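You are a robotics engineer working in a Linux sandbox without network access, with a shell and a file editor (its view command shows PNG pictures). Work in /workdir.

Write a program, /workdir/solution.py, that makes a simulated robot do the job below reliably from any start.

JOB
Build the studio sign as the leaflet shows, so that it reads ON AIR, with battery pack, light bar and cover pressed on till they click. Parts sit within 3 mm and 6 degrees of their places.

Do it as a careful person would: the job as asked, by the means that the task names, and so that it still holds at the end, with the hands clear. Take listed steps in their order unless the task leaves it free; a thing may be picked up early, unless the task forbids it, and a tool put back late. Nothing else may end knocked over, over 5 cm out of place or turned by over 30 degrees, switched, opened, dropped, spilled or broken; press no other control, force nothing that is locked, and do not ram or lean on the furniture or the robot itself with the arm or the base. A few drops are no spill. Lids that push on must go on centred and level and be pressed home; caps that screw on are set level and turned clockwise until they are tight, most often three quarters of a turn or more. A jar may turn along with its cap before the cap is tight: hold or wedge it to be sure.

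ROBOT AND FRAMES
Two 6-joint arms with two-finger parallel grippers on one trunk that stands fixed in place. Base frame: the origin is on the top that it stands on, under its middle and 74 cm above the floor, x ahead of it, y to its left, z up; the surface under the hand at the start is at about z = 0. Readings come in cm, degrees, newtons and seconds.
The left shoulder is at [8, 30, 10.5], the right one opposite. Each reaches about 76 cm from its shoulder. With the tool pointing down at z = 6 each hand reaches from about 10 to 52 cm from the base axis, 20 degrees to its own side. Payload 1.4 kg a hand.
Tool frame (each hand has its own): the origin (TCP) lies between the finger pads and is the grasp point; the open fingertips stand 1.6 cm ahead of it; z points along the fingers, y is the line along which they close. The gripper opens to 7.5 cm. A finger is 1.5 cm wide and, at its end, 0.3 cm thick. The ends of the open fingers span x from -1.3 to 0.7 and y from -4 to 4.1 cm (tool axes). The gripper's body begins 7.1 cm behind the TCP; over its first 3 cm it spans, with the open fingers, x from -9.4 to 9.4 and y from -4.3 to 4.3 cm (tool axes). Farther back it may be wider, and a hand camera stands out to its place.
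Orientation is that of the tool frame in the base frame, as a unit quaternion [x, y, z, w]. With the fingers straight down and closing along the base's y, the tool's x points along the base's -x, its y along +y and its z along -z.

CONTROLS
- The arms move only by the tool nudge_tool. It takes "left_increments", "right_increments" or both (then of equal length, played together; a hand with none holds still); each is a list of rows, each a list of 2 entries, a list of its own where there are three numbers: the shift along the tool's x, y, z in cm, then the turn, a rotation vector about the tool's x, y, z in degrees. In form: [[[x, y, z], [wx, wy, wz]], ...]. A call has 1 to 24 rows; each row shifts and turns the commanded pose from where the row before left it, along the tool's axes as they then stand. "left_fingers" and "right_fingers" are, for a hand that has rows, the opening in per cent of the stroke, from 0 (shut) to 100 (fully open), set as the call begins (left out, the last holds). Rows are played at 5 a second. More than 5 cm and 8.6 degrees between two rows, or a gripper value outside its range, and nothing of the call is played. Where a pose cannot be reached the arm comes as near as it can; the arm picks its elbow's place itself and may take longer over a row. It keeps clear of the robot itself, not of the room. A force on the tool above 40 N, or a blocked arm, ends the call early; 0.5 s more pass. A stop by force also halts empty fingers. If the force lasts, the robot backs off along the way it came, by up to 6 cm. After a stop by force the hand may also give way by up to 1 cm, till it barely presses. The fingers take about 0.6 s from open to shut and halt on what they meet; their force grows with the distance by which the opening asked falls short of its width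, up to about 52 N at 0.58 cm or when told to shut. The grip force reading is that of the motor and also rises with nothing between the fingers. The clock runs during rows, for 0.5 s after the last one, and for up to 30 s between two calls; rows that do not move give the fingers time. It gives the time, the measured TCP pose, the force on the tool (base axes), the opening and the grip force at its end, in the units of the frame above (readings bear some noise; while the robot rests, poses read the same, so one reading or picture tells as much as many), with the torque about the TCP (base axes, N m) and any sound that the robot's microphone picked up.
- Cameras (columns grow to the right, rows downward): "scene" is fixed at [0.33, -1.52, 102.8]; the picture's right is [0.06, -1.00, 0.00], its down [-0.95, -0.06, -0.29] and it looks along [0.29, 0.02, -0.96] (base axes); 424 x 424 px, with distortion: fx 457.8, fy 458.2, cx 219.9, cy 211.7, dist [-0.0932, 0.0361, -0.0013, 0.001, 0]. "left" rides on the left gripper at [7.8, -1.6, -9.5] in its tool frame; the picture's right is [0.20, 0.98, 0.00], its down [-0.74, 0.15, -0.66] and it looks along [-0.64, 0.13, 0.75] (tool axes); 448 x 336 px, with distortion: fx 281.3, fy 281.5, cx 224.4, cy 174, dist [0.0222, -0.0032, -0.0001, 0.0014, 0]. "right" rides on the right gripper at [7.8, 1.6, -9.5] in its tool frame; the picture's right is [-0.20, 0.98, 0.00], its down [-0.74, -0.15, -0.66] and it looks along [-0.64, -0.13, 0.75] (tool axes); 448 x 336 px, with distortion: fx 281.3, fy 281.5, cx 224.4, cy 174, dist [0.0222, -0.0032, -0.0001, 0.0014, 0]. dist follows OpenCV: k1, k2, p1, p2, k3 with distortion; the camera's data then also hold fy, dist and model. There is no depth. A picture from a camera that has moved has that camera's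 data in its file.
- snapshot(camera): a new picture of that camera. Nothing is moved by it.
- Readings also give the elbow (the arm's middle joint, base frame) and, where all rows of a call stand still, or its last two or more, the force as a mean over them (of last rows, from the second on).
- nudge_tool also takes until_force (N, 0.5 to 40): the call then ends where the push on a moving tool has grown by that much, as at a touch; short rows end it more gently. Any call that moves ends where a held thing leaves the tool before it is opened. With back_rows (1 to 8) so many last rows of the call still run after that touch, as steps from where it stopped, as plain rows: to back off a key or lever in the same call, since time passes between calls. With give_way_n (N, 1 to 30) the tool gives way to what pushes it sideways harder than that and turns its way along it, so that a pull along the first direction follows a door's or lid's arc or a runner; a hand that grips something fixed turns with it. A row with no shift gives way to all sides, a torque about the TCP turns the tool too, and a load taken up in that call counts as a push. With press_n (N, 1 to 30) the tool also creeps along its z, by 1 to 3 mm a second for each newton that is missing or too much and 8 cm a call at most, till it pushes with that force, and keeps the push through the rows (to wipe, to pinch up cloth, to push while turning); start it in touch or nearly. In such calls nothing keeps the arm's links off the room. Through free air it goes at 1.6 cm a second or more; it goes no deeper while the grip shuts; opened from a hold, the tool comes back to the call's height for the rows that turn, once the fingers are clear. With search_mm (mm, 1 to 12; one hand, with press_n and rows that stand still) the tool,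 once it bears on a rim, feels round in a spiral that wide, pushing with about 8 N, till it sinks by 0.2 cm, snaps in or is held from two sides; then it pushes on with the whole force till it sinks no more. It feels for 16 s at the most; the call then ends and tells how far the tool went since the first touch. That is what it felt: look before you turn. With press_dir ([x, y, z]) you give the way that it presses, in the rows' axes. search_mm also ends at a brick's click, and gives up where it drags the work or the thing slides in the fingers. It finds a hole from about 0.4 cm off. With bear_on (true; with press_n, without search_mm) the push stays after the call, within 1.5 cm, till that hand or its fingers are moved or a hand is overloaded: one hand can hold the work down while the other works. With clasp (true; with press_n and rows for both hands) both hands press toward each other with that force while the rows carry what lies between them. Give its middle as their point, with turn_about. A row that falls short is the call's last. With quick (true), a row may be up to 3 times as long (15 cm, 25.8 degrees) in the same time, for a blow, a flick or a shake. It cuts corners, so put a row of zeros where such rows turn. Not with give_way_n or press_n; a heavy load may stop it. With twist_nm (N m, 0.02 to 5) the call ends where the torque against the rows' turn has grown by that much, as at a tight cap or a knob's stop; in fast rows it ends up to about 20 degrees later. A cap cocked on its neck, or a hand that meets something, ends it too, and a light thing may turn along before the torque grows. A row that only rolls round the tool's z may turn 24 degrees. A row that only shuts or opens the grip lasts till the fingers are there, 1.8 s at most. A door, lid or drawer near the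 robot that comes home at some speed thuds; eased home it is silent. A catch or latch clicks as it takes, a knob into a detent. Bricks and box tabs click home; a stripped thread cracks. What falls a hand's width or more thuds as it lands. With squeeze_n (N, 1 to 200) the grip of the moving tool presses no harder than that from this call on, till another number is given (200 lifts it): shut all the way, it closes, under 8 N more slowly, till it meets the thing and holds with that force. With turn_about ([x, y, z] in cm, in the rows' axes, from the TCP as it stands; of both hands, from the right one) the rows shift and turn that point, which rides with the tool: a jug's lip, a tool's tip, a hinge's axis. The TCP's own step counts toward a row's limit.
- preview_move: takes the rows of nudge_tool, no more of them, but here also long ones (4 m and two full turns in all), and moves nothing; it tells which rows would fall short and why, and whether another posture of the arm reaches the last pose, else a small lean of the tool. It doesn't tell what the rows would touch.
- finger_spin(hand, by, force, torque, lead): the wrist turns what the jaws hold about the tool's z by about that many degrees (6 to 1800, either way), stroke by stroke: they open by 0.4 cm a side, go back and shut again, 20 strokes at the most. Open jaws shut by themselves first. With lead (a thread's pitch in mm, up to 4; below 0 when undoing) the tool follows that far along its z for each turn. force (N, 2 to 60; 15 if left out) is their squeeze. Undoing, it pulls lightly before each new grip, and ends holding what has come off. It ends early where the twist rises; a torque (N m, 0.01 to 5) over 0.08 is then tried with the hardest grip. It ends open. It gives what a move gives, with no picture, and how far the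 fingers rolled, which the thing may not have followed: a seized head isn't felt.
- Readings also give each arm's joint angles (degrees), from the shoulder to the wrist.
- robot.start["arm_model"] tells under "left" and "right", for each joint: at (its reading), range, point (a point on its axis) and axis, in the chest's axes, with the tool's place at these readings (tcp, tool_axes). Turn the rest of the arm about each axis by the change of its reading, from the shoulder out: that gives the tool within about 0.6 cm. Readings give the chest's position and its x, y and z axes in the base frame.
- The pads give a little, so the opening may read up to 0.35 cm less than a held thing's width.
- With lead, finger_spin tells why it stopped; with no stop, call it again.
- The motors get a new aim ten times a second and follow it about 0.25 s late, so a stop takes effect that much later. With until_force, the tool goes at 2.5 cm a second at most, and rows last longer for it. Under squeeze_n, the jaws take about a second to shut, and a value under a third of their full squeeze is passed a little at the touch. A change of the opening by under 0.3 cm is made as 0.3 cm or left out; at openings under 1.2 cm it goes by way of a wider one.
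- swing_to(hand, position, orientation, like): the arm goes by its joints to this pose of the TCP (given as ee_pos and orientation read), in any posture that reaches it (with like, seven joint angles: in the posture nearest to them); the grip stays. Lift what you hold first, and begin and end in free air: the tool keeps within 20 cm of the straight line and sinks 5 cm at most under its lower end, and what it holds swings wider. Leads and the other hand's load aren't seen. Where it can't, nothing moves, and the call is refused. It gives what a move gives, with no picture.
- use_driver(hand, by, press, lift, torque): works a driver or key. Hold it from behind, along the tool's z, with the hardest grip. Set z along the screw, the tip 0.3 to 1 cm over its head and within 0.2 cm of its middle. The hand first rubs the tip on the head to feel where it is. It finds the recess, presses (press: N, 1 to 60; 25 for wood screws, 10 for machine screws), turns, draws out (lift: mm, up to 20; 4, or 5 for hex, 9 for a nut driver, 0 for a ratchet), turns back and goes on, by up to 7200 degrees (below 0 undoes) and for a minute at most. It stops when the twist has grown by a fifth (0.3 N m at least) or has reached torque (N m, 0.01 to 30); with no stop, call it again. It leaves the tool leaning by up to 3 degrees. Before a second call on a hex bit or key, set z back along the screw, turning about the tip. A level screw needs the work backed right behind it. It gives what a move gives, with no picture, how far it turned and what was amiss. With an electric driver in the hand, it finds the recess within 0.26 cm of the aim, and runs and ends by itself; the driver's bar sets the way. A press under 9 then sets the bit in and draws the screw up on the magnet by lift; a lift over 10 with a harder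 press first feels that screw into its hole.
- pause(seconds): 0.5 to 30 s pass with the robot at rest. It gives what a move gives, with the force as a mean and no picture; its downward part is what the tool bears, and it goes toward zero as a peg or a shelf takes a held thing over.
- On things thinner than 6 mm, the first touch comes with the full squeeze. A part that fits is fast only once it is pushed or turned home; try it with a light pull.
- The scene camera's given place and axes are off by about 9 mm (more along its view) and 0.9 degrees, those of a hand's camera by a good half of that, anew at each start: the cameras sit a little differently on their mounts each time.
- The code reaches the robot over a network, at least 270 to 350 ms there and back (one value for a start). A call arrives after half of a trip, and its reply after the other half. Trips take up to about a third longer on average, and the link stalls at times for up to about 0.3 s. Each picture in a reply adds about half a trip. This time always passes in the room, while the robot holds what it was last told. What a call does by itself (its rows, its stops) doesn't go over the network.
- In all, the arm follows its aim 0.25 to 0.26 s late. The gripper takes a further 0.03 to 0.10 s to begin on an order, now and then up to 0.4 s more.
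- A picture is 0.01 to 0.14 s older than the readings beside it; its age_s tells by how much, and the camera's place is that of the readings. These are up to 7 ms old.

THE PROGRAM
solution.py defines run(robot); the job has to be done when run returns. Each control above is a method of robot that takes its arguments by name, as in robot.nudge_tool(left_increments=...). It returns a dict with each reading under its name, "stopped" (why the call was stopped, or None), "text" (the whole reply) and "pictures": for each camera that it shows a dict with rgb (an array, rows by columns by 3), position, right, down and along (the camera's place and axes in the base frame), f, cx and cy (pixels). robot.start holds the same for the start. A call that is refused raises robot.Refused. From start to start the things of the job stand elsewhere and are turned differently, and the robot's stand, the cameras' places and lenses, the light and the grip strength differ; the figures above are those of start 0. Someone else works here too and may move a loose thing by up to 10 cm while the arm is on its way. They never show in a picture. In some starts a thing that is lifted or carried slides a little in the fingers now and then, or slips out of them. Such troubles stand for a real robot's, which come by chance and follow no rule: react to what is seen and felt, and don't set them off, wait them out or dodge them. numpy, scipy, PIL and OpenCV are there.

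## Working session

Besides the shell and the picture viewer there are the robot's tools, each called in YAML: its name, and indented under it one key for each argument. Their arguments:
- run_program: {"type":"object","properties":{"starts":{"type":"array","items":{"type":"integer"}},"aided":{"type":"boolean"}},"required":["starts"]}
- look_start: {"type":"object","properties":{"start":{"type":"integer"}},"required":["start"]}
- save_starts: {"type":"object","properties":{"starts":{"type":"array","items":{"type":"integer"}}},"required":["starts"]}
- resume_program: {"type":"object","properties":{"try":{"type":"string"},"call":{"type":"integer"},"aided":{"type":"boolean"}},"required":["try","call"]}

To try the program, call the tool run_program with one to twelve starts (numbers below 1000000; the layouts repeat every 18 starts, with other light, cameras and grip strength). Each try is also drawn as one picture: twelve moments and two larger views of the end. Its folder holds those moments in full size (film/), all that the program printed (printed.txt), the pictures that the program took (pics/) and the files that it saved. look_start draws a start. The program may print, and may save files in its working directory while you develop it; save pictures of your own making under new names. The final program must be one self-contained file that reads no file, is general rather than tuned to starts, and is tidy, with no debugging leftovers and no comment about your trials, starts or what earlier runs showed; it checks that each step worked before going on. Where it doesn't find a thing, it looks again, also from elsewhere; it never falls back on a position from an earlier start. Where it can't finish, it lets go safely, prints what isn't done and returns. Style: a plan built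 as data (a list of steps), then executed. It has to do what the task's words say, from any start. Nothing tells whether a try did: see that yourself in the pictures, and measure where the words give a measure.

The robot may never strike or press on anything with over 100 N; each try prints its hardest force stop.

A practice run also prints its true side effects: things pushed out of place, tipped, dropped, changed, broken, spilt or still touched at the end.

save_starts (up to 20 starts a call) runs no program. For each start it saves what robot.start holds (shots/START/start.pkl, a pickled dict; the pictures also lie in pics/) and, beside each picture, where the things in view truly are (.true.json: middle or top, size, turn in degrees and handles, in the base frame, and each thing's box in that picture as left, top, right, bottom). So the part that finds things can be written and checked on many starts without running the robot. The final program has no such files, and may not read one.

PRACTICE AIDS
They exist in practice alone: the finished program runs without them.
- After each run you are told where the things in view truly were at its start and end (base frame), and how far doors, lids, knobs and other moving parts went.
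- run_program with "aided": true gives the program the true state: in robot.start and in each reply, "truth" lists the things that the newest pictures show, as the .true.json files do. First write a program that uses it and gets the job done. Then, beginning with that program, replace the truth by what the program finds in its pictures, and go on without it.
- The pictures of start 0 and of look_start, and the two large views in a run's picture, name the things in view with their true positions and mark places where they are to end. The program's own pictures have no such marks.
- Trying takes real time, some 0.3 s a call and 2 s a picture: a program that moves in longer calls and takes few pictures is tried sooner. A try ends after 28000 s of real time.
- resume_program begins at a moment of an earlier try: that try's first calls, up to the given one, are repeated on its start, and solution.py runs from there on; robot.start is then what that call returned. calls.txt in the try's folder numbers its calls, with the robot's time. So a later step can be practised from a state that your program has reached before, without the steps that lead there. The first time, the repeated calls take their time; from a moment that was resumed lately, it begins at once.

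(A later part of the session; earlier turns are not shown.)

```bash
cd /workdir && cat src/a_kin.py src/b_shapes.py src/c_models.py
```

```text
import copy
import math

import cv2
import numpy as np
from scipy import ndimage
from scipy.spatial.distance import cdist
from scipy.spatial.transform import Rotation

# ---------------------------------------------------------------- geometry (cm, degrees)

X, Y, Z = np.eye(3)


def unit(v):
    v = np.asarray(v, float)
    return v / np.linalg.norm(v)


def rot(axis, degrees):
    return cv2.Rodrigues(unit(axis) * math.radians(degrees))[0]


def rotvec(R):
    """Rotation vector of a matrix, in degrees."""
    return np.degrees(Rotation.from_matrix(R).as_rotvec())


def from_rotvec(w):
    return cv2.Rodrigues(np.radians(np.asarray(w, float)))[0]


def pose(R=None, p=(0, 0, 0)):
    T = np.eye(4)
    if R is not None:
        T[:3, :3] = R
    T[:3, 3] = p
    return T


def shift(x, y=None, z=None):
    return pose(None, x if y is None else (x, y, z))


def inv(T):
    return pose(T[:3, :3].T, -T[:3, :3].T @ T[:3, 3])


def apply(T, points):
    return np.asarray(points, float) @ T[:3, :3].T + T[:3, 3]


def turn_at(R, point):
    return pose(R, point - R @ point)


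def twist(step, pivot):
    """The motion (base frame) that shifts by step[:3] and turns by step[3:] about pivot."""
    return shift(step[:3]) @ turn_at(from_rotvec(step[3:]), np.asarray(pivot, float))


def untwist(motion, pivot):
    return np.append(apply(motion, pivot) - pivot, rotvec(motion[:3, :3]))


def gap(A, B):
    """Distance and angle between two poses."""
    c = (np.trace(A[:3, :3].T @ B[:3, :3]) - 1) / 2
    return np.linalg.norm(A[:3, 3] - B[:3, 3]), math.degrees(math.acos(min(1, max(-1, c))))


def blend(A, B, s):
    return pose(A[:3, :3] @ from_rotvec(s * rotvec(A[:3, :3].T @ B[:3, :3])), A[:3, 3] + s * (B[:3, 3] - A[:3, 3]))


def lattice(*axes):
    return np.stack(np.meshgrid(*axes, indexing="ij"), -1).reshape(-1, len(axes))


def tool_axes(along, closing):
    """Tool orientation from the direction of the fingers and the line along which they close."""
    z = unit(along)
    y = unit(closing - z * np.dot(closing, z))
    return np.column_stack([np.cross(y, z), y, z])


# ---------------------------------------------------------------- arm kinematics

DOWN = np.diag([-1.0, 1.0, -1.0])
SIDE = {"left": 1, "right": -1}
FOOT_X, FOOT_Y, SHOULDER_OUT, SHOULDER_Z = 6.0, 30.0, 2.0, 10.5
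UPPER_ARM, FOREARM, FOREARM_BEND = 26.4, math.hypot(24.5, 6.0), math.atan2(6.0, 24.5)
WRIST_LINK, WRIST_TO_TCP = 7.4, np.array([4.4, 0.0, 16.63])
JOINT_LOW = np.array([-100, -55, 32, -80, 12, -118.0])
JOINT_HIGH = np.array([125, 100, 150, 88, 168, 118.0])


def spins(axis, radians):
    """Rotation matrices about one of the axes 0, 1, 2."""
    R = np.zeros(np.shape(radians) + (3, 3))
    i, j = (axis + 1) % 3, (axis + 2) % 3
    R[..., axis, axis] = 1
    R[..., i, i] = R[..., j, j] = np.cos(radians)
    R[..., j, i] = np.sin(radians)
    R[..., i, j] = -R[..., j, i]
    return R


def forward(side, q):
    """TCP poses for rows of six joint angles, and the chain: shoulder, elbow, wrist pitch, wrist, wrist motor."""
    s = SIDE[side]
    q = np.radians(np.moveaxis(np.asarray(q, float), -1, 0))
    Rz = spins(2, -s * q[0])
    shoulder = np.array([FOOT_X, s * FOOT_Y, SHOULDER_Z]) + SHOULDER_OUT * Rz[..., 0]
    elbow = shoulder + UPPER_ARM * (Rz @ spins(1, q[1]))[..., 2]
    pitch = elbow + FOREARM * (Rz @ spins(1, q[1] + q[2] - np.pi / 2 - FOREARM_BEND))[..., 0]
    Rp = Rz @ spins(1, q[1] + q[2] + q[3] - np.pi)
    wrist = pitch - WRIST_LINK * Rp[..., 2]
    T = np.zeros(q[0].shape + (4, 4))
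    T[..., :3, :3] = Rp @ spins(0, s * (q[4] - np.pi / 2)) @ spins(2, s * q[5]) @ DOWN
    T[..., :3, 3] = wrist + T[..., :3, :3] @ WRIST_TO_TCP
    T[..., 3, 3] = 1
    return T, np.stack([shoulder, elbow, pitch, wrist, wrist + 5 * Rp[..., 0]], -2)


def inverse(side, T):
    """Elbow-up joint angles for TCP poses; NaN where the arm is too short."""
    s = SIDE[side]
    R = T[..., :3, :3]
    w = T[..., :3, 3] - R @ WRIST_TO_TCP - (FOOT_X, s * FOOT_Y, SHOULDER_Z)
    heading = np.arctan2(w[..., 1], w[..., 0])
    M = spins(2, -heading) @ R @ DOWN
    pitch = np.arctan2(M[..., 0, 2], M[..., 2, 2])
    r = np.hypot(w[..., 0], w[..., 1]) + WRIST_LINK * np.sin(pitch) - SHOULDER_OUT
    h = w[..., 2] + WRIST_LINK * np.cos(pitch)
    cosine = (r * r + h * h - UPPER_ARM ** 2 - FOREARM ** 2) / (2 * UPPER_ARM * FOREARM)
    bend = np.arccos(np.where(np.abs(cosine) < 1, cosine, np.nan))
    lift = np.arctan2(r, h) - np.arctan2(FOREARM * np.sin(bend), UPPER_ARM + FOREARM * cosine)
    elbow = bend + FOREARM_BEND
    return np.degrees(np.stack([-s * heading, lift, elbow, pitch + np.pi - lift - elbow,
                                np.pi / 2 - s * np.arcsin(np.clip(M[..., 1, 2], -1, 1)),
                                s * np.arctan2(M[..., 1, 0], M[..., 1, 1])], -1))


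def wrist_radius(q):
    """How far out from the first joint's axis the wrist is."""
    lift, forearm, pitch = np.radians(np.moveaxis(np.cumsum(q[..., 1:4], -1), -1, 0))
    return SHOULDER_OUT + UPPER_ARM * np.sin(lift) + FOREARM * np.sin(forearm - FOREARM_BEND) + WRIST_LINK * np.sin(pitch)


def leeway(q):
    """Degrees left to the nearest limit of the postures that are used; negative beyond."""
    return np.nan_to_num(np.minimum(np.minimum(q - JOINT_LOW, JOINT_HIGH - q).min(-1), 3 * (wrist_radius(q) - 9)), nan=-99)


def joint_jacobian(side, q):
    """Shift and turn of the TCP for one degree of each joint."""
    T = forward(side, np.vstack([q, q + 0.01 * np.eye(6)]))[0]
    return np.column_stack([untwist(A @ inv(T[0]), T[0, :3, 3]) for A in T[1:]]) / 0.01


# ---------------------------------------------------------------- solid models

def rect(x0, x1, y0, y1):
    return [(x0, y0), (x1, y0), (x1, y1), (x0, y1)]


def centred(x, y, wide, deep):
    return rect(x - wide / 2, x + wide / 2, y - deep / 2, y + deep / 2)


def oval(x, y, rx, ry, start=0, stop=360, n=16):
    angles = np.radians(np.linspace(start, stop, n, endpoint=abs(stop - start) < 360))
    return list(zip(x + rx * np.cos(angles), y + ry * np.sin(angles)))


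class Prism:
    """An outline (first ring) with holes (further rings), drawn out along its own z."""

    def __init__(self, rings, z0, z1, frame=None, rims=(0, 1), uprights=True):
        self.z = (z0, z1)
        self.frame = np.eye(4) if frame is None else frame
        self.rims, self.uprights = rims, uprights
        self.rings = []
        for i, ring in enumerate(rings):
            ring = np.array(ring, float)
            anticlockwise = cv2.contourArea(ring.astype(np.float32), True) > 0
            self.rings.append(ring if anticlockwise == (i == 0) else ring[::-1])
        self.a = np.vstack(self.rings)
        self.e = np.vstack([np.roll(r, -1, 0) - r for r in self.rings])
        self.low = np.append(self.a.min(0), z0)
        self.high = np.append(self.a.max(0), z1)

    def edges(self):
        """Every edge as start, end and the normals of the two faces that meet there."""
        found = []
        for ring in self.rings:
            after = np.roll(ring, -1, 0)
            normals = [unit((b[1] - a[1], a[0] - b[0], 0)) for a, b in zip(ring, after)]
            for i, (a, b) in enumerate(zip(ring, after)):
                found += [((*a, self.z[k]), (*b, self.z[k]), normals[i], Z * (2 * k - 1)) for k in self.rims]
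                if self.uprights:
                    found.append(((*a, self.z[0]), (*a, self.z[1]), normals[i], normals[i - 1]))
        found = np.array(found, float).reshape(-1, 4, 3) @ self.frame[:3, :3].T
        found[:, :2] += self.frame[:3, 3]
        return found

    def cuts(self, starts, ends):
        """Which of the segments (body frame) pass through the solid."""
        back = inv(self.frame)
        p = apply(back, starts)
        d = apply(back, ends) - p
        d = np.where(np.abs(d) < 1e-9, 1e-9, d)
        ta, tb = (self.low - p) / d, (self.high - p) / d
        t0 = np.maximum(np.minimum(ta, tb).max(1), 0)
        t1 = np.minimum(np.maximum(ta, tb).min(1), 1)
        hit = t0 < t1
        if hit.any():
            p, d, t0, t1 = p[hit, :2, None], d[hit, :2, None], t0[hit, None], t1[hit, None]
            wx, wy = self.a[:, 0] - p[:, 0], self.a[:, 1] - p[:, 1]
            det = d[:, 0] * self.e[:, 1] - d[:, 1] * self.e[:, 0] + 1e-15
            t = (wx * self.e[:, 1] - wy * self.e[:, 0]) / det
            s = (wx * d[:, 1] - wy * d[:, 0]) / det
            crossed = (s >= 0) & (s < 1)
            inside = (crossed & (t < t0 + 1e-6)).sum(1) % 2 == 1
            hit[hit] = inside | (crossed & (t >= t0 + 1e-6) & (t < t1 - 1e-6)).any(1)
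        return hit


def block(x0, x1, y0, y1, z0, z1, **options):
    return Prism([rect(x0, x1, y0, y1)], z0, z1, **options)


class Shape:
    """A rigid thing made of prisms, with points sampled along its edges."""

    def __init__(self, prisms, step, marks=(), counts=None):
        self.prisms = prisms
        edges = np.vstack([p.edges() for p in list(prisms) + list(marks)])
        span = edges[:, 1] - edges[:, 0]
        length = np.linalg.norm(span, axis=1)
        self.counts = np.maximum(1, np.round(length / step)).astype(int) if counts is None else counts
        which = np.repeat(np.arange(len(edges)), self.counts)
        along = np.concatenate([(np.arange(n) + 0.5) / n for n in self.counts])
        self.points = edges[which, 0] + along[:, None] * span[which]
        self.tangents = (span / length[:, None])[which]
        self.face_a, self.face_b = edges[which, 2], edges[which, 3]
        self.sharp = (self.face_a * self.face_b).sum(1) < 0.8
        self.edge = which
        self.low, self.high = edges[:, :2].min((0, 1)), edges[:, :2].max((0, 1))
        self.corners = np.array([(x, y, z) for x in (self.low[0], self.high[0])
                                 for y in (self.low[1], self.high[1]) for z in (self.low[2], self.high[2])])

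    def cuts(self, starts, ends):
        hit = np.zeros(len(starts), bool)
        for prism in self.prisms:
            hit |= prism.cuts(starts, ends)
        return hit

    def hides(self, T, points, eye):
        """Which of the points (base frame) this shape, standing at T, hides from the eye."""
        back = inv(T)
        points, eye = apply(back, points), apply(back, eye)
        ray = eye - points
        starts = points + 0.06 * ray / np.linalg.norm(ray, axis=1, keepdims=True)
        return self.cuts(starts, np.broadcast_to(eye, starts.shape))


# ---------------------------------------------------------------- the work board (its middle is the origin of the site)

BOARD_HALF, BOARD_TOP = (14.5, 35.0), 0.6
PLINTH_X, PLINTH_HALF, PLINTH_TOP, SLOT_FLOOR = -6.35, (5.15, 13.0), 3.2, 2.2
LETTER_X, PANEL_X, BAR_X, BATTERY_X = -10.125, -8.32, -6.715, -3.425
LETTER_Y = {"O": 8.7, "N": 4.9, "A": -1.1, "I": -4.9, "R": -8.7}
POST_TOP, PIN_Y, PIN_TOP = 10.82, 12.12, 11.62
SOCKETS, SOCKET_TOP = ((-8.5, 22), (-8.5, 31), (0, 22), (0, 31), (8.5, 26.5)), 1.49


def site_shape():
    rim = centred(PLINTH_X, 0, 2 * PLINTH_HALF[0], 2 * PLINTH_HALF[1])
    slots = [centred(LETTER_X, y, 1.29, 3.39) for y in LETTER_Y.values()]
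    slots += [centred(PANEL_X, 0, 0.52, 22.85), centred(BAR_X, 0, 1.52, 20.13), centred(BATTERY_X, 0, 3.33, 2.73)]
    prisms = [Prism([rim] + slots, SLOT_FLOOR, PLINTH_TOP), Prism([rim], BOARD_TOP, SLOT_FLOOR, rims=()),
              Prism([centred(0, 0, 2 * BOARD_HALF[0], 2 * BOARD_HALF[1])], 0, BOARD_TOP)]
    for s in (-1, 1):
        prisms.append(Prism([centred(PANEL_X, s * 12.11, 1.52, 1.38)], PLINTH_TOP, POST_TOP))
        prisms += [Prism([centred(PANEL_X + dx, s * 11.12, 0.5, 0.6)], PLINTH_TOP, POST_TOP) for dx in (-0.51, 0.51)]
        prisms.append(Prism([oval(PANEL_X, s * PIN_Y, 0.34, 0.34, n=12)], POST_TOP, PIN_TOP, rims=(1,)))
    prisms += [Prism([centred(x, y, 2.42, 4.62), centred(x, y, 1.38, 3.48)], BOARD_TOP, SOCKET_TOP) for x, y in SOCKETS]
    return Shape(prisms, 0.6)


SITE = site_shape()


# ---------------------------------------------------------------- the parts (origin: middle of the underside; x: length)

UPRIGHT, HALF_TURN = pose(rot(X, 90)), pose(rot(Z, 180))
FINGERTIP = np.array([-0.15, 0, 1.6])


class Grasp:
    """A way to hold a part: the tool's pose in the part's frame, the width between the pads and a cost."""

    def __init__(self, tip, along, closing, width, cost):
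        self.T = pose(tool_axes(along, closing), tip) @ shift(-FINGERTIP)
        self.width, self.cost = width, cost


def fan(middle, depth, along, closing, width, cost, tilts=range(-45, 46, 15)):
    """Grasps that lean about their closing line, the fingertips reaching depth beyond middle."""
    found = []
    for sign in (-1, 1):
        for tilt in tilts:
            leaning = rot(sign * closing, tilt) @ along
            tip = np.array(middle, float) + depth * leaning - 0.6 * abs(math.sin(math.radians(tilt))) * along * (depth == 0)
            found.append(Grasp(tip, leaning, sign * closing, width, cost + ((tilt + 10) / 50) ** 2))
    return found


class Part:
    """A part of the sign: its model, how it may be held, where it belongs and where it is."""

    def __init__(self, name, shape, seat, entry, grasps, reversible=True, clicks=False):
        self.name, self.shape, self.grasps, self.clicks = name, shape, grasps, clicks
        self.seats = [pose(rot(Z, turn), seat) for turn in (-90, 90)[:1 + reversible]]
        self.depth = entry - seat[2]
        self.tall = self.depth > 2
        self.middle = (shape.low + shape.high) / 2
        self.boxes = [box(shape.low, shape.high)]
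        self.balls = shell_balls(shape)
        self.pose, self.last_pose, self.seated = None, None, False

    def lose(self, last_pose):
        self.pose, self.last_pose = None, last_pose


def squarish(rx, low, high, power, n):
    c, s = np.array(oval(0, 0, 1, 1, n=n)).T
    return list(zip(rx * np.sign(c) * np.abs(c) ** power, (low + high + (high - low) * np.sign(s) * np.abs(s) ** power) / 2))


def serif(height, side):
    return oval(0.72 * side, height, 0.36, 0.36, -90 * side, 180 - 90 * side, 5)


GLYPHS = {
    "O": [squarish(1.62, 1.05, 5.77, 0.74, 28), squarish(0.87, 1.76, 5.04, 0.68, 20)],
    "N": [[(-1.63, 1.15), (-0.87, 1.15), (-0.87, 4.34), (0.79, 1.15), (1.63, 1.15), (1.63, 5.77), (0.87, 5.77),
           (0.87, 2.6), (-0.78, 5.77), (-1.63, 5.77)]],
    "A": [[(-1.63, 1.15), (-0.85, 1.15), (-0.61, 2.04), (0.61, 2.04), (0.85, 1.15), (1.63, 1.15), (0.39, 5.77),
           (-0.39, 5.77)], [(-0.39, 2.82), (0.39, 2.82), (0, 4.39)]],
    "I": [serif(1.5, 1) + [(0.38, 1.86), (0.38, 5.04)] + serif(5.4, 1)
          + serif(5.4, -1) + [(-0.38, 5.04), (-0.38, 1.86)] + serif(1.5, -1)],
    "R": [[(-1.63, 1.15), (-0.88, 1.15), (-0.88, 2.91), (-0.22, 2.91), (0.79, 1.15), (1.65, 1.15), (0.6, 2.99)]
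          + oval(0.16, 4.34, 1.36, 1.43, -54, 90, 9) + [(-1.63, 5.77)],
          [(-0.88, 3.67)] + oval(0.09, 4.36, 0.68, 0.69, -90, 90, 7) + [(-0.88, 5.05)]]}
GLYPH_WAISTS = {"O": (3.4, 3.25), "N": (3.4, 3.25), "R": (4.2, 3.2), "I": (5.0, 2.15)}


def letter(name):
    shape = Shape([Prism(GLYPHS[name], -0.56, 0.56, UPRIGHT), block(-1.65, 1.65, -0.6, 0.6, 0, 1.15)], 0.25)
    grasps = fan((0, 0, 4.5), 1.4, -Z, Y, 1.15, 0, range(-60, 61, 15))
    for s in (-1, 1):
        grasps += fan((0, 0.35 * s, 0.6), 0, s * Y, X, 3.3, 0.5)
        grasps += fan((-1.1 * (name == "N"), 0.35 * s, 2.9), 0, s * Y, Z, 5.8, 4, (-30, -15, 0, 15, 30))
    if name in GLYPH_WAISTS:
        height, width = GLYPH_WAISTS[name]
        grasps += fan((0, 0, height), 0.8, -Z, X, width, 2, range(-60, 61, 15))
        for s in (-1, 1):
            grasps += fan((0, 0.35 * s, height), 0, s * Y, X, width, 2, (-30, -15, 0, 15, 30))
    else:
        grasps += fan((0, 0, 0.25), 0, -Z, X, 3.3, 3)
    return Part("letter " + name, shape, (LETTER_X, LETTER_Y[name], SLOT_FLOOR), PLINTH_TOP, grasps, name not in "NR")


def mark(ring, z):
    return Prism([ring], z - 0.01, z, rims=(1,), uprights=False)


def battery_pack():
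    shape = Shape([block(-1.3, 1.3, -1.6, 1.6, 0.25, 2.8), block(-1.1, 1.1, -1.4, 1.4, 0, 0.25, rims=(0,), uprights=False)],
                  0.25, [block(-1.3, 1.3, -1.6, 1.6, 0, 1.75, rims=(1,), uprights=False)])
    axes = ((X, 2.6), (Y, 3.2), (Z, 2.8))
    grasps = [grasp for along, _ in axes for s in (-1, 1) for closing, width in axes if closing is not along
              for grasp in fan((0, 0, 1.55), 0, s * along, closing, width, 0, range(-60, 61, 15))]
    return Part("battery pack", shape, (BATTERY_X, 0, SLOT_FLOOR), PLINTH_TOP, grasps, clicks=True)


def light_bar():
    shape = Shape([block(-10, 10, -0.7, 0.7, 0, 2.2)], 0.4,
                  [mark(centred(x, 0, 0.55, 0.55), 2.2) for x in np.arange(-8.8, 9, 1.6)])
    grasps = []
    for x in (-6, -3, 0, 3, 6):
        grasps += fan((x, 0, 1.3), 0, -Z, Y, 1.4, abs(x) / 2) + fan((x, 0, 1.1), 0, Z, Y, 1.4, abs(x) / 2, (-30, 0, 30))
        for s in (-1, 1):
            grasps += fan((x, 0.45 * s, 1.1), 0, s * Y, Z, 2.2, abs(x) / 6)
    return Part("light bar", shape, (BAR_X, 0, SLOT_FLOOR), PLINTH_TOP, grasps, clicks=True)


def red_panel():
    grasps = [grasp for x in (-6, -3, 0, 3, 6) for grasp in fan((x, 0, 6.2), 0, -Z, Y, 0.4, abs(x) / 3, range(-60, 61, 15))]
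    return Part("red panel", Shape([block(-11.35, 11.35, -0.2, 0.2, 0, 8.5)], 0.4), (PANEL_X, 0, SLOT_FLOOR), POST_TOP, grasps)


def sign_cover():
    shape = Shape([block(-13, 13, -2.7, 2.7, 0, 0.9)], 0.4, [mark(oval(s * PIN_Y, 0, 0.42, 0.42, n=10), 0.9) for s in (-1, 1)])
    grasps = [grasp for x in (-6, -3, 0, 3, 6) for z, cost in ((-0.35, 0), (0.2, 2))
              for grasp in fan((x, 0, z), 0, -Z, Y, 5.4, cost + abs(x) / 2)]
    return Part("cover", shape, (PANEL_X, 0, POST_TOP), PIN_TOP, grasps, clicks=True)
```

```bash
cd /workdir && cat src/d_view.py src/e_hand.py src/f_space.py
```

```text
# ---------------------------------------------------------------- pictures

HEADINGS = 12


class View:
    """An undistorted picture with the pose of its camera (x right, y down, z along)."""

    def __init__(self, picture):
        self.f = float(picture["f"])
        self.centre = np.array([picture["cx"], picture["cy"]], float)
        lens = np.array([[self.f, 0, picture["cx"]], [0, picture.get("fy", self.f), picture["cy"]], [0, 0, 1]])
        ideal = np.array([[self.f, 0, picture["cx"]], [0, self.f, picture["cy"]], [0, 0, 1]])
        rgb = np.asarray(picture["rgb"], np.float32)
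        self.size = rgb.shape[1::-1]
        maps = cv2.initUndistortRectifyMap(lens, np.array(picture.get("dist", [0] * 5), float), None, ideal,
                                           self.size, cv2.CV_32FC1)
        self.rgb = cv2.GaussianBlur(cv2.remap(rgb, *maps, cv2.INTER_CUBIC, borderMode=cv2.BORDER_REPLICATE), (0, 0), 0.6)
        self.rgb = np.maximum(self.rgb, 0)
        tone = 25 * np.log(self.rgb + 40)
        grey = tone.mean(2, keepdims=True)
        self.tone = grey + 2 * cv2.GaussianBlur(tone - grey, (0, 0), 0.5)
        self.frame = (maps[0] > 2) & (maps[0] < self.size[0] - 3) & (maps[1] > 2) & (maps[1] < self.size[1] - 3)
        self.frame[[0, 1, -2, -1]] = False
        self.frame[:, [0, 1, -2, -1]] = False
        self.free = self.frame
        u, _, v = np.linalg.svd(np.column_stack([picture["right"], picture["down"], picture["along"]]))
        self.T = pose(u @ v, picture["position"])
        self.ridge_maps = {}

    def project(self, points):
        local = (np.asarray(points, float) - self.T[:3, 3]) @ self.T[:3, :3]
        depth = local[..., 2:]
        return np.where(depth > 1, self.centre + self.f * local[..., :2] / np.maximum(depth, 1), -1e4)

    def rays(self, pixels):
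        flat = (np.asarray(pixels, float) - self.centre) / self.f
        return np.concatenate([flat, np.ones_like(flat[..., :1])], -1) @ self.T[:3, :3].T

    def at_height(self, pixels, z):
        rays = self.rays(pixels)
        return self.T[:3, 3] + rays * ((z - self.T[2, 3]) / np.minimum(rays[..., 2:], -1e-3))

    def lookup(self, image, pixels):
        """Nearest pixels of an image; its border stands for all that lies outside."""
        u = np.clip(np.rint(pixels[..., 0]), 0, self.size[0] - 1).astype(np.intp)
        v = np.clip(np.rint(pixels[..., 1]), 0, self.size[1] - 1).astype(np.intp)
        return image[v, u]

    def sees(self, points):
        return self.lookup(self.free, self.project(points))

    def ridges(self, spread):
        """For each of HEADINGS normals, how near every pixel lies to an edge with that normal (0 to 1)."""
        if spread not in self.ridge_maps:
            gx = cv2.Sobel(self.tone, cv2.CV_32F, 1, 0, scale=1 / 8)
            gy = cv2.Sobel(self.tone, cv2.CV_32F, 0, 1, scale=1 / 8)
            xx, xy, yy = [cv2.GaussianBlur((a * b).sum(2), (0, 0), 0.6) for a, b in ((gx, gx), (gx, gy), (gy, gy))]
            strength = np.sqrt(np.hypot(xx - yy, 2 * xy))
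            angle = 0.5 * np.arctan2(2 * xy, xx - yy)
            u, v = np.meshgrid(*[np.arange(n, dtype=np.float32) for n in self.size])
            crest = self.free & (strength > 0.7)
            for s in (-1, 1):
                crest &= strength >= cv2.remap(strength, u + s * np.cos(angle), v + s * np.sin(angle), cv2.INTER_LINEAR)
            weight = crest * np.minimum(1, strength / 2.5)
            maps = []
            for k in range(HEADINGS):
                off = np.abs((angle - k * np.pi / HEADINGS + np.pi / 2) % np.pi - np.pi / 2)
                layer = (weight * np.clip(1.8 - off / 0.25, 0, 1)).astype(np.float32)
                maps.append(np.minimum(1, cv2.GaussianBlur(layer, (0, 0), spread) * 2.5 * spread))
            self.ridge_maps[spread] = np.array(maps)
        return self.ridge_maps[spread]

    def steps(self, pixels, normals, reach):
        """Offset along each normal to the likeliest colour step within reach, and that step's strength."""
        offsets = np.arange(-reach - 1.5, reach + 1.51, 0.5)
        line = pixels[:, None] + offsets[:, None] * normals[:, None]
        sideways = (normals[:, ::-1] * (1, -1))[:, None]
        profile = sum(cv2.remap(self.tone, (line + k * sideways).astype(np.float32), None, cv2.INTER_LINEAR,
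                                borderMode=cv2.BORDER_REPLICATE) for k in (-1, 0, 1)) / 3
        slope = np.linalg.norm(profile[:, 4:] + profile[:, 3:-1] - profile[:, 1:-3] - profile[:, :-4], axis=2) / 3
        before, middle, after = slope[:, :-2], slope[:, 1:-1], slope[:, 2:]
        offsets = offsets[3:-3]
        crest = (middle >= before) & (middle > after) & (middle > 0.55) & self.lookup(self.free, line[:, 3:-3])
        merit = crest * middle / (middle + 2) * np.exp(-0.5 * (offsets / (0.6 * reach)) ** 2)
        best = (np.arange(len(pixels)), merit.argmax(1))
        fine = 0.25 * (before[best] - after[best]) / np.minimum(before[best] - 2 * middle[best] + after[best], -1e-6)
        return offsets[best[1]] + np.clip(fine, -0.3, 0.3), middle[best] * crest[best]


def visible_edges(view, shape, T, others=()):
    """Indices of the shape's edge samples that the view shows; others are (shape, pose) pairs that may hide them."""
    eye = view.T[:3, 3]
    ray = apply(inv(T), eye) - shape.points
    ray /= np.linalg.norm(ray, axis=1, keepdims=True)
    a, b = (ray * shape.face_a).sum(1), (ray * shape.face_b).sum(1)
    keep = np.where(shape.sharp, np.maximum(a, b) > 0.02, a * b <= 0) & (np.abs((ray * shape.tangents).sum(1)) < 0.97)
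    points = apply(T, shape.points)
    index = np.flatnonzero(keep & view.sees(points))
    for other, place in [(shape, T), *others]:
        if len(index):
            index = index[~other.hides(place, points[index], eye)]
    return index


def outline(view, points, tangents):
    """Pixels of edge points and the edges' normals in the picture."""
    pixels = view.project(points)
    along = view.project(points + 0.02 * tangents) - pixels
    along /= np.linalg.norm(along, axis=-1, keepdims=True) + 1e-12
    return pixels, along[..., ::-1] * (1, -1)


def pixel_jacobian(view, points, normals, pivot):
    """How far edge points move along their normals (pixels) for a shift (cm) and a turn (degrees) about pivot."""
    local = (points - view.T[:3, 3]) @ view.T[:3, :3]
    slope = np.column_stack([normals, -(normals * local[:, :2]).sum(1) / local[:, 2]]) * (view.f / local[:, 2:])
    slope = slope @ view.T[:3, :3].T
    return np.hstack([slope, np.radians(np.cross(points - pivot, slope))])


def edge_evidence(view, points, tangents, reach, pivot):
    """Normal equations for moving the edges onto the picture's steps, and which samples lie on one already."""
    if len(points) == 0:
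        return np.zeros((6, 6)), np.zeros(6), np.zeros(0)
    pixels, normals = outline(view, points, tangents)
    miss, strength = view.steps(pixels, normals, reach)
    trust = np.minimum(1, strength / 2.5)
    weight = trust / (1 + (miss / (0.3 * reach)) ** 2) ** 2
    J = pixel_jacobian(view, points, normals, pivot)
    return J.T @ (J * weight[:, None]), J.T @ (weight * miss), trust * np.exp(-0.5 * (miss / 0.8) ** 2)


def edge_samples(views, shape, T, others=()):
    """For each view, the points and tangents (site frame) of the shape's edges that it shows."""
    found = []
    for view in views:
        index = visible_edges(view, shape, T, others)
        found.append((view, apply(T, shape.points[index]), shape.tangents[index] @ T[:3, :3].T))
    return found


def fit_motion(samples, pivot, covariance, reaches, motion=np.eye(4)):
    """The likeliest motion that lays edge samples on their pictures' steps, its normal equations and each sample's fit."""
    prior = np.linalg.inv(covariance)
    for reach in reaches:
        evidence = [edge_evidence(view, apply(motion, points), tangents @ motion[:3, :3].T, reach, pivot)
                    for view, points, tangents in samples]
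        H, g = sum(e[0] for e in evidence), sum(e[1] for e in evidence)
        so_far = untwist(motion, pivot)
        motion = twist(np.linalg.solve(H + prior, g - prior @ so_far), pivot) @ motion
    return motion, H, g + H @ so_far, np.concatenate([e[2] for e in evidence])


def twists(steps, pivot):
    """The motions of many steps at once."""
    motions = np.tile(np.eye(4), (len(steps), 1, 1))
    motions[:, :3, :3] = Rotation.from_rotvec(steps[:, 3:], degrees=True).as_matrix()
    motions[:, :3, 3] = steps[:, :3] + pivot - motions[:, :3, :3] @ pivot
    return motions


def ridge_score(view, points, tangents, motions, spread):
    """Mean edge response of the points under each of many small motions."""
    _, normals = outline(view, points, tangents)
    heading = np.rint(np.arctan2(normals[:, 1], normals[:, 0]) / np.pi * HEADINGS).astype(np.intp) % HEADINGS
    points = np.vstack([points.T, np.ones(len(points))]).astype(np.float32)
    scores = []
    for some in np.array_split(motions, 1 + len(motions) // 2000):
        local = (inv(view.T) @ some)[:, :3].astype(np.float32) @ points
        scale = view.f / np.maximum(local[:, 2], 1)
        u = np.clip(local[:, 0] * scale + float(view.centre[0] + 0.5), 0, view.size[0] - 1).astype(np.intp)
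        v = np.clip(local[:, 1] * scale + float(view.centre[1] + 0.5), 0, view.size[1] - 1).astype(np.intp)
        scores.append(view.ridges(spread)[heading, v, u].mean(1))
    return np.concatenate(scores)


def likely_motions(samples, pivot, covariance, count):
    """Searches all motions that the covariance allows, and gives the best few that differ."""
    samples = [(view, p[::1 + len(p) // 250], t[::1 + len(p) // 250]) for view, p, t in samples if len(p)]
    root = np.linalg.cholesky(covariance)
    J = np.vstack([pixel_jacobian(view, p, outline(view, p, t)[1], pivot) for view, p, t in samples]) @ root
    _, sigma, axes = np.linalg.svd(J / math.sqrt(len(J)), full_matrices=False)
    step = 1.5
    while np.prod(2 * np.floor(3 * sigma / step) + 1) > 90000:
        step *= 1.1
    grid = lattice(*[np.arange(-(3 * s // step), 3 * s // step + 1) for s in sigma])
    unusual = ((grid * step / np.maximum(sigma, 1e-9)) ** 2).sum(1)
    grid, unusual = grid[unusual < 12], unusual[unusual < 12]
    motions = twists((grid * step / np.maximum(sigma, 1e-9)) @ axes @ root.T, pivot)
    score = sum(len(p) * ridge_score(view, p, t, motions, round(step)) for view, p, t in samples) / len(J)
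    score -= 0.003 * unusual
    best = []
    while len(best) < count and score.max() > -1:
        best.append(motions[score.argmax()])
        score[np.abs(grid - grid[score.argmax()]).max(1) <= 1] = -1
    return best, step


def slid_motions(samples, motion, covariance):
    """Long edges fit anywhere along themselves: gives the motions slid along them that suit the other edges best."""
    tangents = np.vstack([t for _, _, t in samples])
    found = []
    for along in np.linalg.eigh(tangents.T @ tangents)[1].T[1:]:
        across = [(view, apply(motion, p[keep]), t[keep] @ motion[:3, :3].T)
                  for view, p, t in samples for keep in [np.abs(t @ along) < 0.8] if keep.any()]
        along = motion[:3, :3] @ along
        reach = min(4.0, 4 * math.sqrt(along @ covariance[:3, :3] @ along))
        slides = np.array([shift(s * along) for s in np.arange(-reach, reach, 0.04)])
        if across and reach > 0.15:
            score = sum(len(p) * ridge_score(view, p, t, slides, 1) for view, p, t in across)
            if np.linalg.norm(slides[score.argmax(), :3, 3]) > 0.1:
                found.append(slides[score.argmax()] @ motion)
    return found


def match_edges(samples, pivot, covariance, count=5):
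    """Search and fit in one; gives what fit_motion gives."""
    starts, step = likely_motions(samples, pivot, covariance, count)
    reaches = [r for r in (8, 8, 6, 6, 4, 4) if r <= 2.7 * step] + [3, 2, 2]
    prior = np.linalg.inv(covariance)

    def merit(fit):
        moved = untwist(fit[0], pivot)
        return fit[3].sum() - 0.5 * moved @ prior @ moved

    best = max((fit_motion(samples, pivot, covariance, reaches, start) for start in starts), key=merit)
    return max([best] + [fit_motion(samples, pivot, covariance, (3, 3, 2, 2), start)
                         for start in slid_motions(samples, best[0], covariance)], key=merit)


def cover(view, hulls, grow):
    """The pixels covered by convex bodies, each given by its corners."""
    mask = np.zeros(view.size[::-1], np.uint8)
    for hull in hulls:
        hull = np.asarray(hull, float)
        depth = (hull - view.T[:3, 3]) @ view.T[:3, 2] - 1.1
        cuts = [a + (b - a) * da / (da - db) for a, da in zip(hull, depth) for b, db in zip(hull, depth) if da > 0 > db]
        if depth.max() > 0:
            pixels = view.project(np.vstack([hull[depth > 0], *cuts]))
            corners = cv2.convexHull(np.rint(np.clip(pixels, -3e4, 3e4) * 8).astype(np.int32))
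            cv2.fillConvexPoly(mask, corners, 1, shift=3)
    return cv2.dilate(mask, cv2.getStructuringElement(cv2.MORPH_ELLIPSE, (2 * grow + 1,) * 2)) > 0


# ---------------------------------------------------------------- the gripper as its own camera sees it

STROKE = 7.5
FINGER = {"tip out": (0.53, 0.26, 1.67), "tip in": (0.48, 0.0, 1.62), "tip far": (-0.78, -0.03, 1.5),
          "knee": (0.54, 0.75, -1.09), "flank": (0.545, 1.62, -3.17), "shoulder": (0.54, 2.1, -4.29),
          "root in": (0.66, 0.35, -6.05), "root far": (-7.49, 0.37, -6.05),
          "heel": (0.54, 2.5, -5.3), "root out": (0.66, 2.65, -6.2)}
FINGER_HULLS = (("tip out", "tip in", "tip far", "knee", "root in", "root far"),
                ("knee", "flank", "shoulder", "heel", "root out", "root in", "root far"))


def nominal_mount(side):
    s = SIDE[side]
    u, _, v = np.linalg.svd([[0.2029 * s, -0.7387, -0.6428], [0.9792, 0.153 * s, 0.1332 * s], [0, -0.6564, 0.7544]])
    return pose(u @ v, (7.79, -1.61 * s, -9.49))


def finger_point(name, sign, opening):
    x, y, z = FINGER[name]
    return np.array([x, sign * (y + opening / 2), z])


def finger_outline(mount, opening):
    """Points and tangents (tool frame) on the silhouette of both fingers."""
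    points, tangents = [], []
    for sign in (-1, 1):
        lines = [("tip out", "knee", 7, 1), ("knee", "flank", 7, 1), ("flank", "shoulder", 7, 1),
                 ("tip out", "tip in", 2, 1)]
        beyond = sign * mount[1, 3] - opening / 2
        if beyond < -0.6:
            lines += [("tip in", "tip far", 3, 1), ("tip far", "root far", 14, 0.62)]
        if beyond > 0.5:
            lines += [("tip in", "root in", 12, 0.82)]
        for a, b, n, share in lines:
            a, b = finger_point(a, sign, opening), finger_point(b, sign, opening)
            points += [a + (b - a) * share * (i + 1) / (n + 1) for i in range(n)]
            tangents += [unit(b - a)] * n
    return np.array(points), np.array(tangents)


def finger_hulls(opening):
    return [[finger_point(name, sign, opening) for name in names] for sign in (-1, 1) for names in FINGER_HULLS]


def gripper_mask(view, mount, opening):
    """The pixels that the camera's own gripper covers."""
    hulls = finger_hulls(opening)
    hulls += [lattice((front, -6), span, (-6.05, -8.5))
              for front, span in ((0.66, (opening / 2 - 3.6, opening / 2 + 2.6)), (-1.2, (-opening / 2 - 2.7, 4)))]
    return cover(view, [apply(view.T @ inv(mount), hull) for hull in hulls], 3)


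def fit_mount(side, shots):
    """The camera's true pose in the tool frame, from (view, opening) pairs that show the fingers, and its merit."""
    mount = nominal_mount(side)
    for view, _ in shots:
        view.T = mount
    motion, _, _, fit = match_edges([(view, *finger_outline(mount, opening)) for view, opening in shots], mount[:3, 3],
                                    np.diag([0.5, 0.5, 0.5, 0.5, 0.5, 0.5]) ** 2)
    return inv(motion) @ mount, fit.mean()


# ---------------------------------------------------------------- free space

def finger_balls():
    """Balls (x, y from the pad outward, z, radius) that fill one finger."""
    balls = []
    for z in (1.45, 1.0, 0.5, -0.1, -0.8, -1.6, -2.5, -3.6, -4.9):
        inner = np.interp(z, (-6.05, 1.62), (0.36, 0))
        r = (np.interp(z, (-6.2, -4.29, -1.09, 1.67), (2.75, 2.1, 0.75, 0.26)) - inner) / 2
        near, far = 0.58 - r, np.interp(z, (-6.05, 1.5), (-7.9, -0.8)) + r
        balls += [(x, inner + r, z, r) for x in np.linspace(far, near, math.ceil((near - far) / (0.35 + r)) + 1)]
    return np.array(balls)


FINGER_BALLS = finger_balls()
BODY_BALLS = np.array([(x, y, -7.9, 1.8) for x in (-7.7, -5.3, -2.9, -0.6) for y in (-2.7, 0, 2.7)]
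                      + [(-4.4, 0, z, 3.9) for z in (-11, -14, -17)] + [(x, 0, -12, 1.7) for x in (0.5, 3, 5.5)])


def gripper_balls(mount, opening):
    outward = FINGER_BALLS + (0, opening / 2, 0, 0)
    camera = np.append(mount[:3, 3] - mount[:3, 2], 2.6)
    return np.vstack([outward, outward * (1, -1, 1, 1), BODY_BALLS, camera])


def gripper_boxes(T, mount, opening):
    return [box((-9.9, -5, -9.6), (1.4, 5, -5.8), T), box((-8.2, -3.8, -19), (-0.6, 3.8, -9), T),
            box((-1, -1.7, -13.7), (7.2, 1.7, -10.3), T), box((-2.4, -2.4, -3.6), (2.4, 2.4, 1.2), T @ mount)] + [
        box((far, -wide, z - 2.6), (0.6, wide, z), T) for z, far, wide in
        ((1.7, -3.2, opening / 2 + 0.75), (-0.9, -5.6, opening / 2 + 1.8), (-3.5, -8, opening / 2 + 2.7))]


def link_boxes(chain):
    across = np.cross(Z, chain[2] - chain[0] + 1e-6)
    return [box((-r, -r, -r), (r, r, np.linalg.norm(b - a) + r), pose(tool_axes(b - a, across), a))
            for a, b, r in zip([chain[0] * (1, 1, 0), *chain], chain, (5, 4.5, 5, 4, 3.5))]


def link_balls(chain):
    """Balls along the upper arm, the forearm and the wrist, for chains as forward gives them."""
    shoulder, elbow, pitch, wrist, motor = np.moveaxis(chain, -2, 0)
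    centres = [shoulder + s * (elbow - shoulder) for s in (0.25, 0.5, 0.75)]
    centres += [elbow + s * (pitch - elbow) for s in (0, 0.2, 0.4, 0.6, 0.8)] + [pitch, wrist, motor]
    return np.stack(centres, -2), np.array([5, 5, 5, 6, 6, 5.5, 5, 5, 5, 4.5, 4.2])


def shell_balls(shape):
    """Small balls all over a shape's bounding box."""
    r = min(0.45, (shape.high - shape.low).min() / 2)
    axes = [np.linspace(a + r, b - r, math.ceil((b - a - 2 * r) / 1.1) + 1) for a, b in zip(shape.low, shape.high)]
    centres = lattice(*axes)
    return np.column_stack([centres, np.full(len(centres), r)])


def box(low, high, T=None):
    """An obstacle: its centre's pose and its half sizes."""
    low, high = np.array(low, float), np.array(high, float)
    return (np.eye(4) if T is None else T) @ shift((low + high) / 2), (high - low) / 2


def clearance(centres, radii, boxes, enough=4.0, table=0.0):
    """For each set of balls (n, k, 3), the least gap to the table and the boxes, up to enough."""
    n, k = centres.shape[:2]
    flat = centres.reshape(-1, 3).astype(np.float32)
    radii = np.tile(radii, n).astype(np.float32)
    bottom = flat[:, 2] - radii
    gaps = np.minimum(bottom - table, enough)
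    slack = radii + enough
    for T, half in boxes:
        extent = np.abs(T[:3, :3]) @ half
        near = np.flatnonzero(bottom < T[2, 3] + extent[2] + enough)
        for axis in (1, 0):
            near = near[np.abs(flat[near, axis] - T[axis, 3]) < extent[axis] + slack[near]]
        if len(near):
            beyond = np.abs((flat[near] - T[:3, 3]) @ T[:3, :3]) - half
            distance = np.linalg.norm(np.maximum(beyond, 0), axis=1) + np.minimum(beyond.max(1), 0)
            gaps[near] = np.minimum(gaps[near], distance - radii[near])
    return gaps.reshape(n, k).min(1)


def ball_gap(a, b):
    """The least gap between two sets of balls (rows of x, y, z, radius)."""
    return (cdist(a[:, :3], b[:, :3]) - a[:, 3:] - b[:, 3]).min()


def carried(T, balls):
    return np.column_stack([apply(T, balls[:, :3]), balls[:, 3]])


def screened(boxes, points, eye):
    """Which of the points the boxes hide from the eye."""
    hidden = np.zeros(len(points), bool)
    for T, half in boxes:
        start = (points - T[:3, 3]) @ T[:3, :3]
        ray = (eye - points) @ T[:3, :3] + 1e-9
        a, b = (-half - start) / ray, (half - start) / ray
        hidden |= np.maximum(np.minimum(a, b).max(1), 0) < np.minimum(np.maximum(a, b).min(1), 1)
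    return hidden


JOINT_LEVER = np.array([0.7, 0.7, 0.6, 0.45, 0.35, 0.25])


def joint_line(a, b, step=1.0):
    """Postures from a to b, so close that nothing on the arm moves much more than step between them."""
    n = max(1, math.ceil(np.linalg.norm((b - a) * JOINT_LEVER) / step))
    return a + np.linspace(0, 1, n + 1)[1:, None] * (b - a)


def find_path(start, goal, is_free, rounds=600):
    """Corners of a free path in joint space (two trees grown toward each other), or None."""
    def passable(a, b):
        line = joint_line(a, b)
        return is_free(line[::-5]).all() and is_free(line).all()

    if passable(start, goal):
        return [start, goal]
    chance = np.random.default_rng(1)
    trees = [([start], [-1]), ([goal], [-1])]

    def grow(tree, aim):
        nodes, parents = tree
        nearest = int(np.linalg.norm((np.array(nodes) - aim) * JOINT_LEVER, axis=1).argmin())
        line = joint_line(nodes[nearest], aim)
        free = is_free(line)
        reached = len(line) if free.all() else int(free.argmin()) - 1
        if reached <= 0:
            return False
        nodes.append(line[reached - 1])
        parents.append(nearest)
        return free.all()

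    def branch(tree):
        nodes, parents = tree
        i, found = len(nodes) - 1, []
        while i >= 0:
            found.append(nodes[i])
            i = parents[i]
        return found

    for k in range(rounds):
        spread = min(1.0, 0.3 + k / 40)
        aim = start + chance.random() * (goal - start) + spread * (chance.normal(size=6) * (20, 15, 20, 20, 20, 30)
                                                                   - (0, 15, 25, 10, 0, 0))
        first, second = trees[k % 2], trees[1 - k % 2]
        grow(first, np.clip(aim, JOINT_LOW + 3, JOINT_HIGH - 3))
        if grow(second, first[0][-1]):
            path = branch(trees[0])[::-1] + branch(trees[1])[1:]
            short = [path[0]]
            i = 0
            while i < len(path) - 1:
                i = next((j for j in range(len(path) - 1, i + 1, -1) if passable(path[i], path[j])), i + 1)
                short.append(path[i])
            return short
    return None
```

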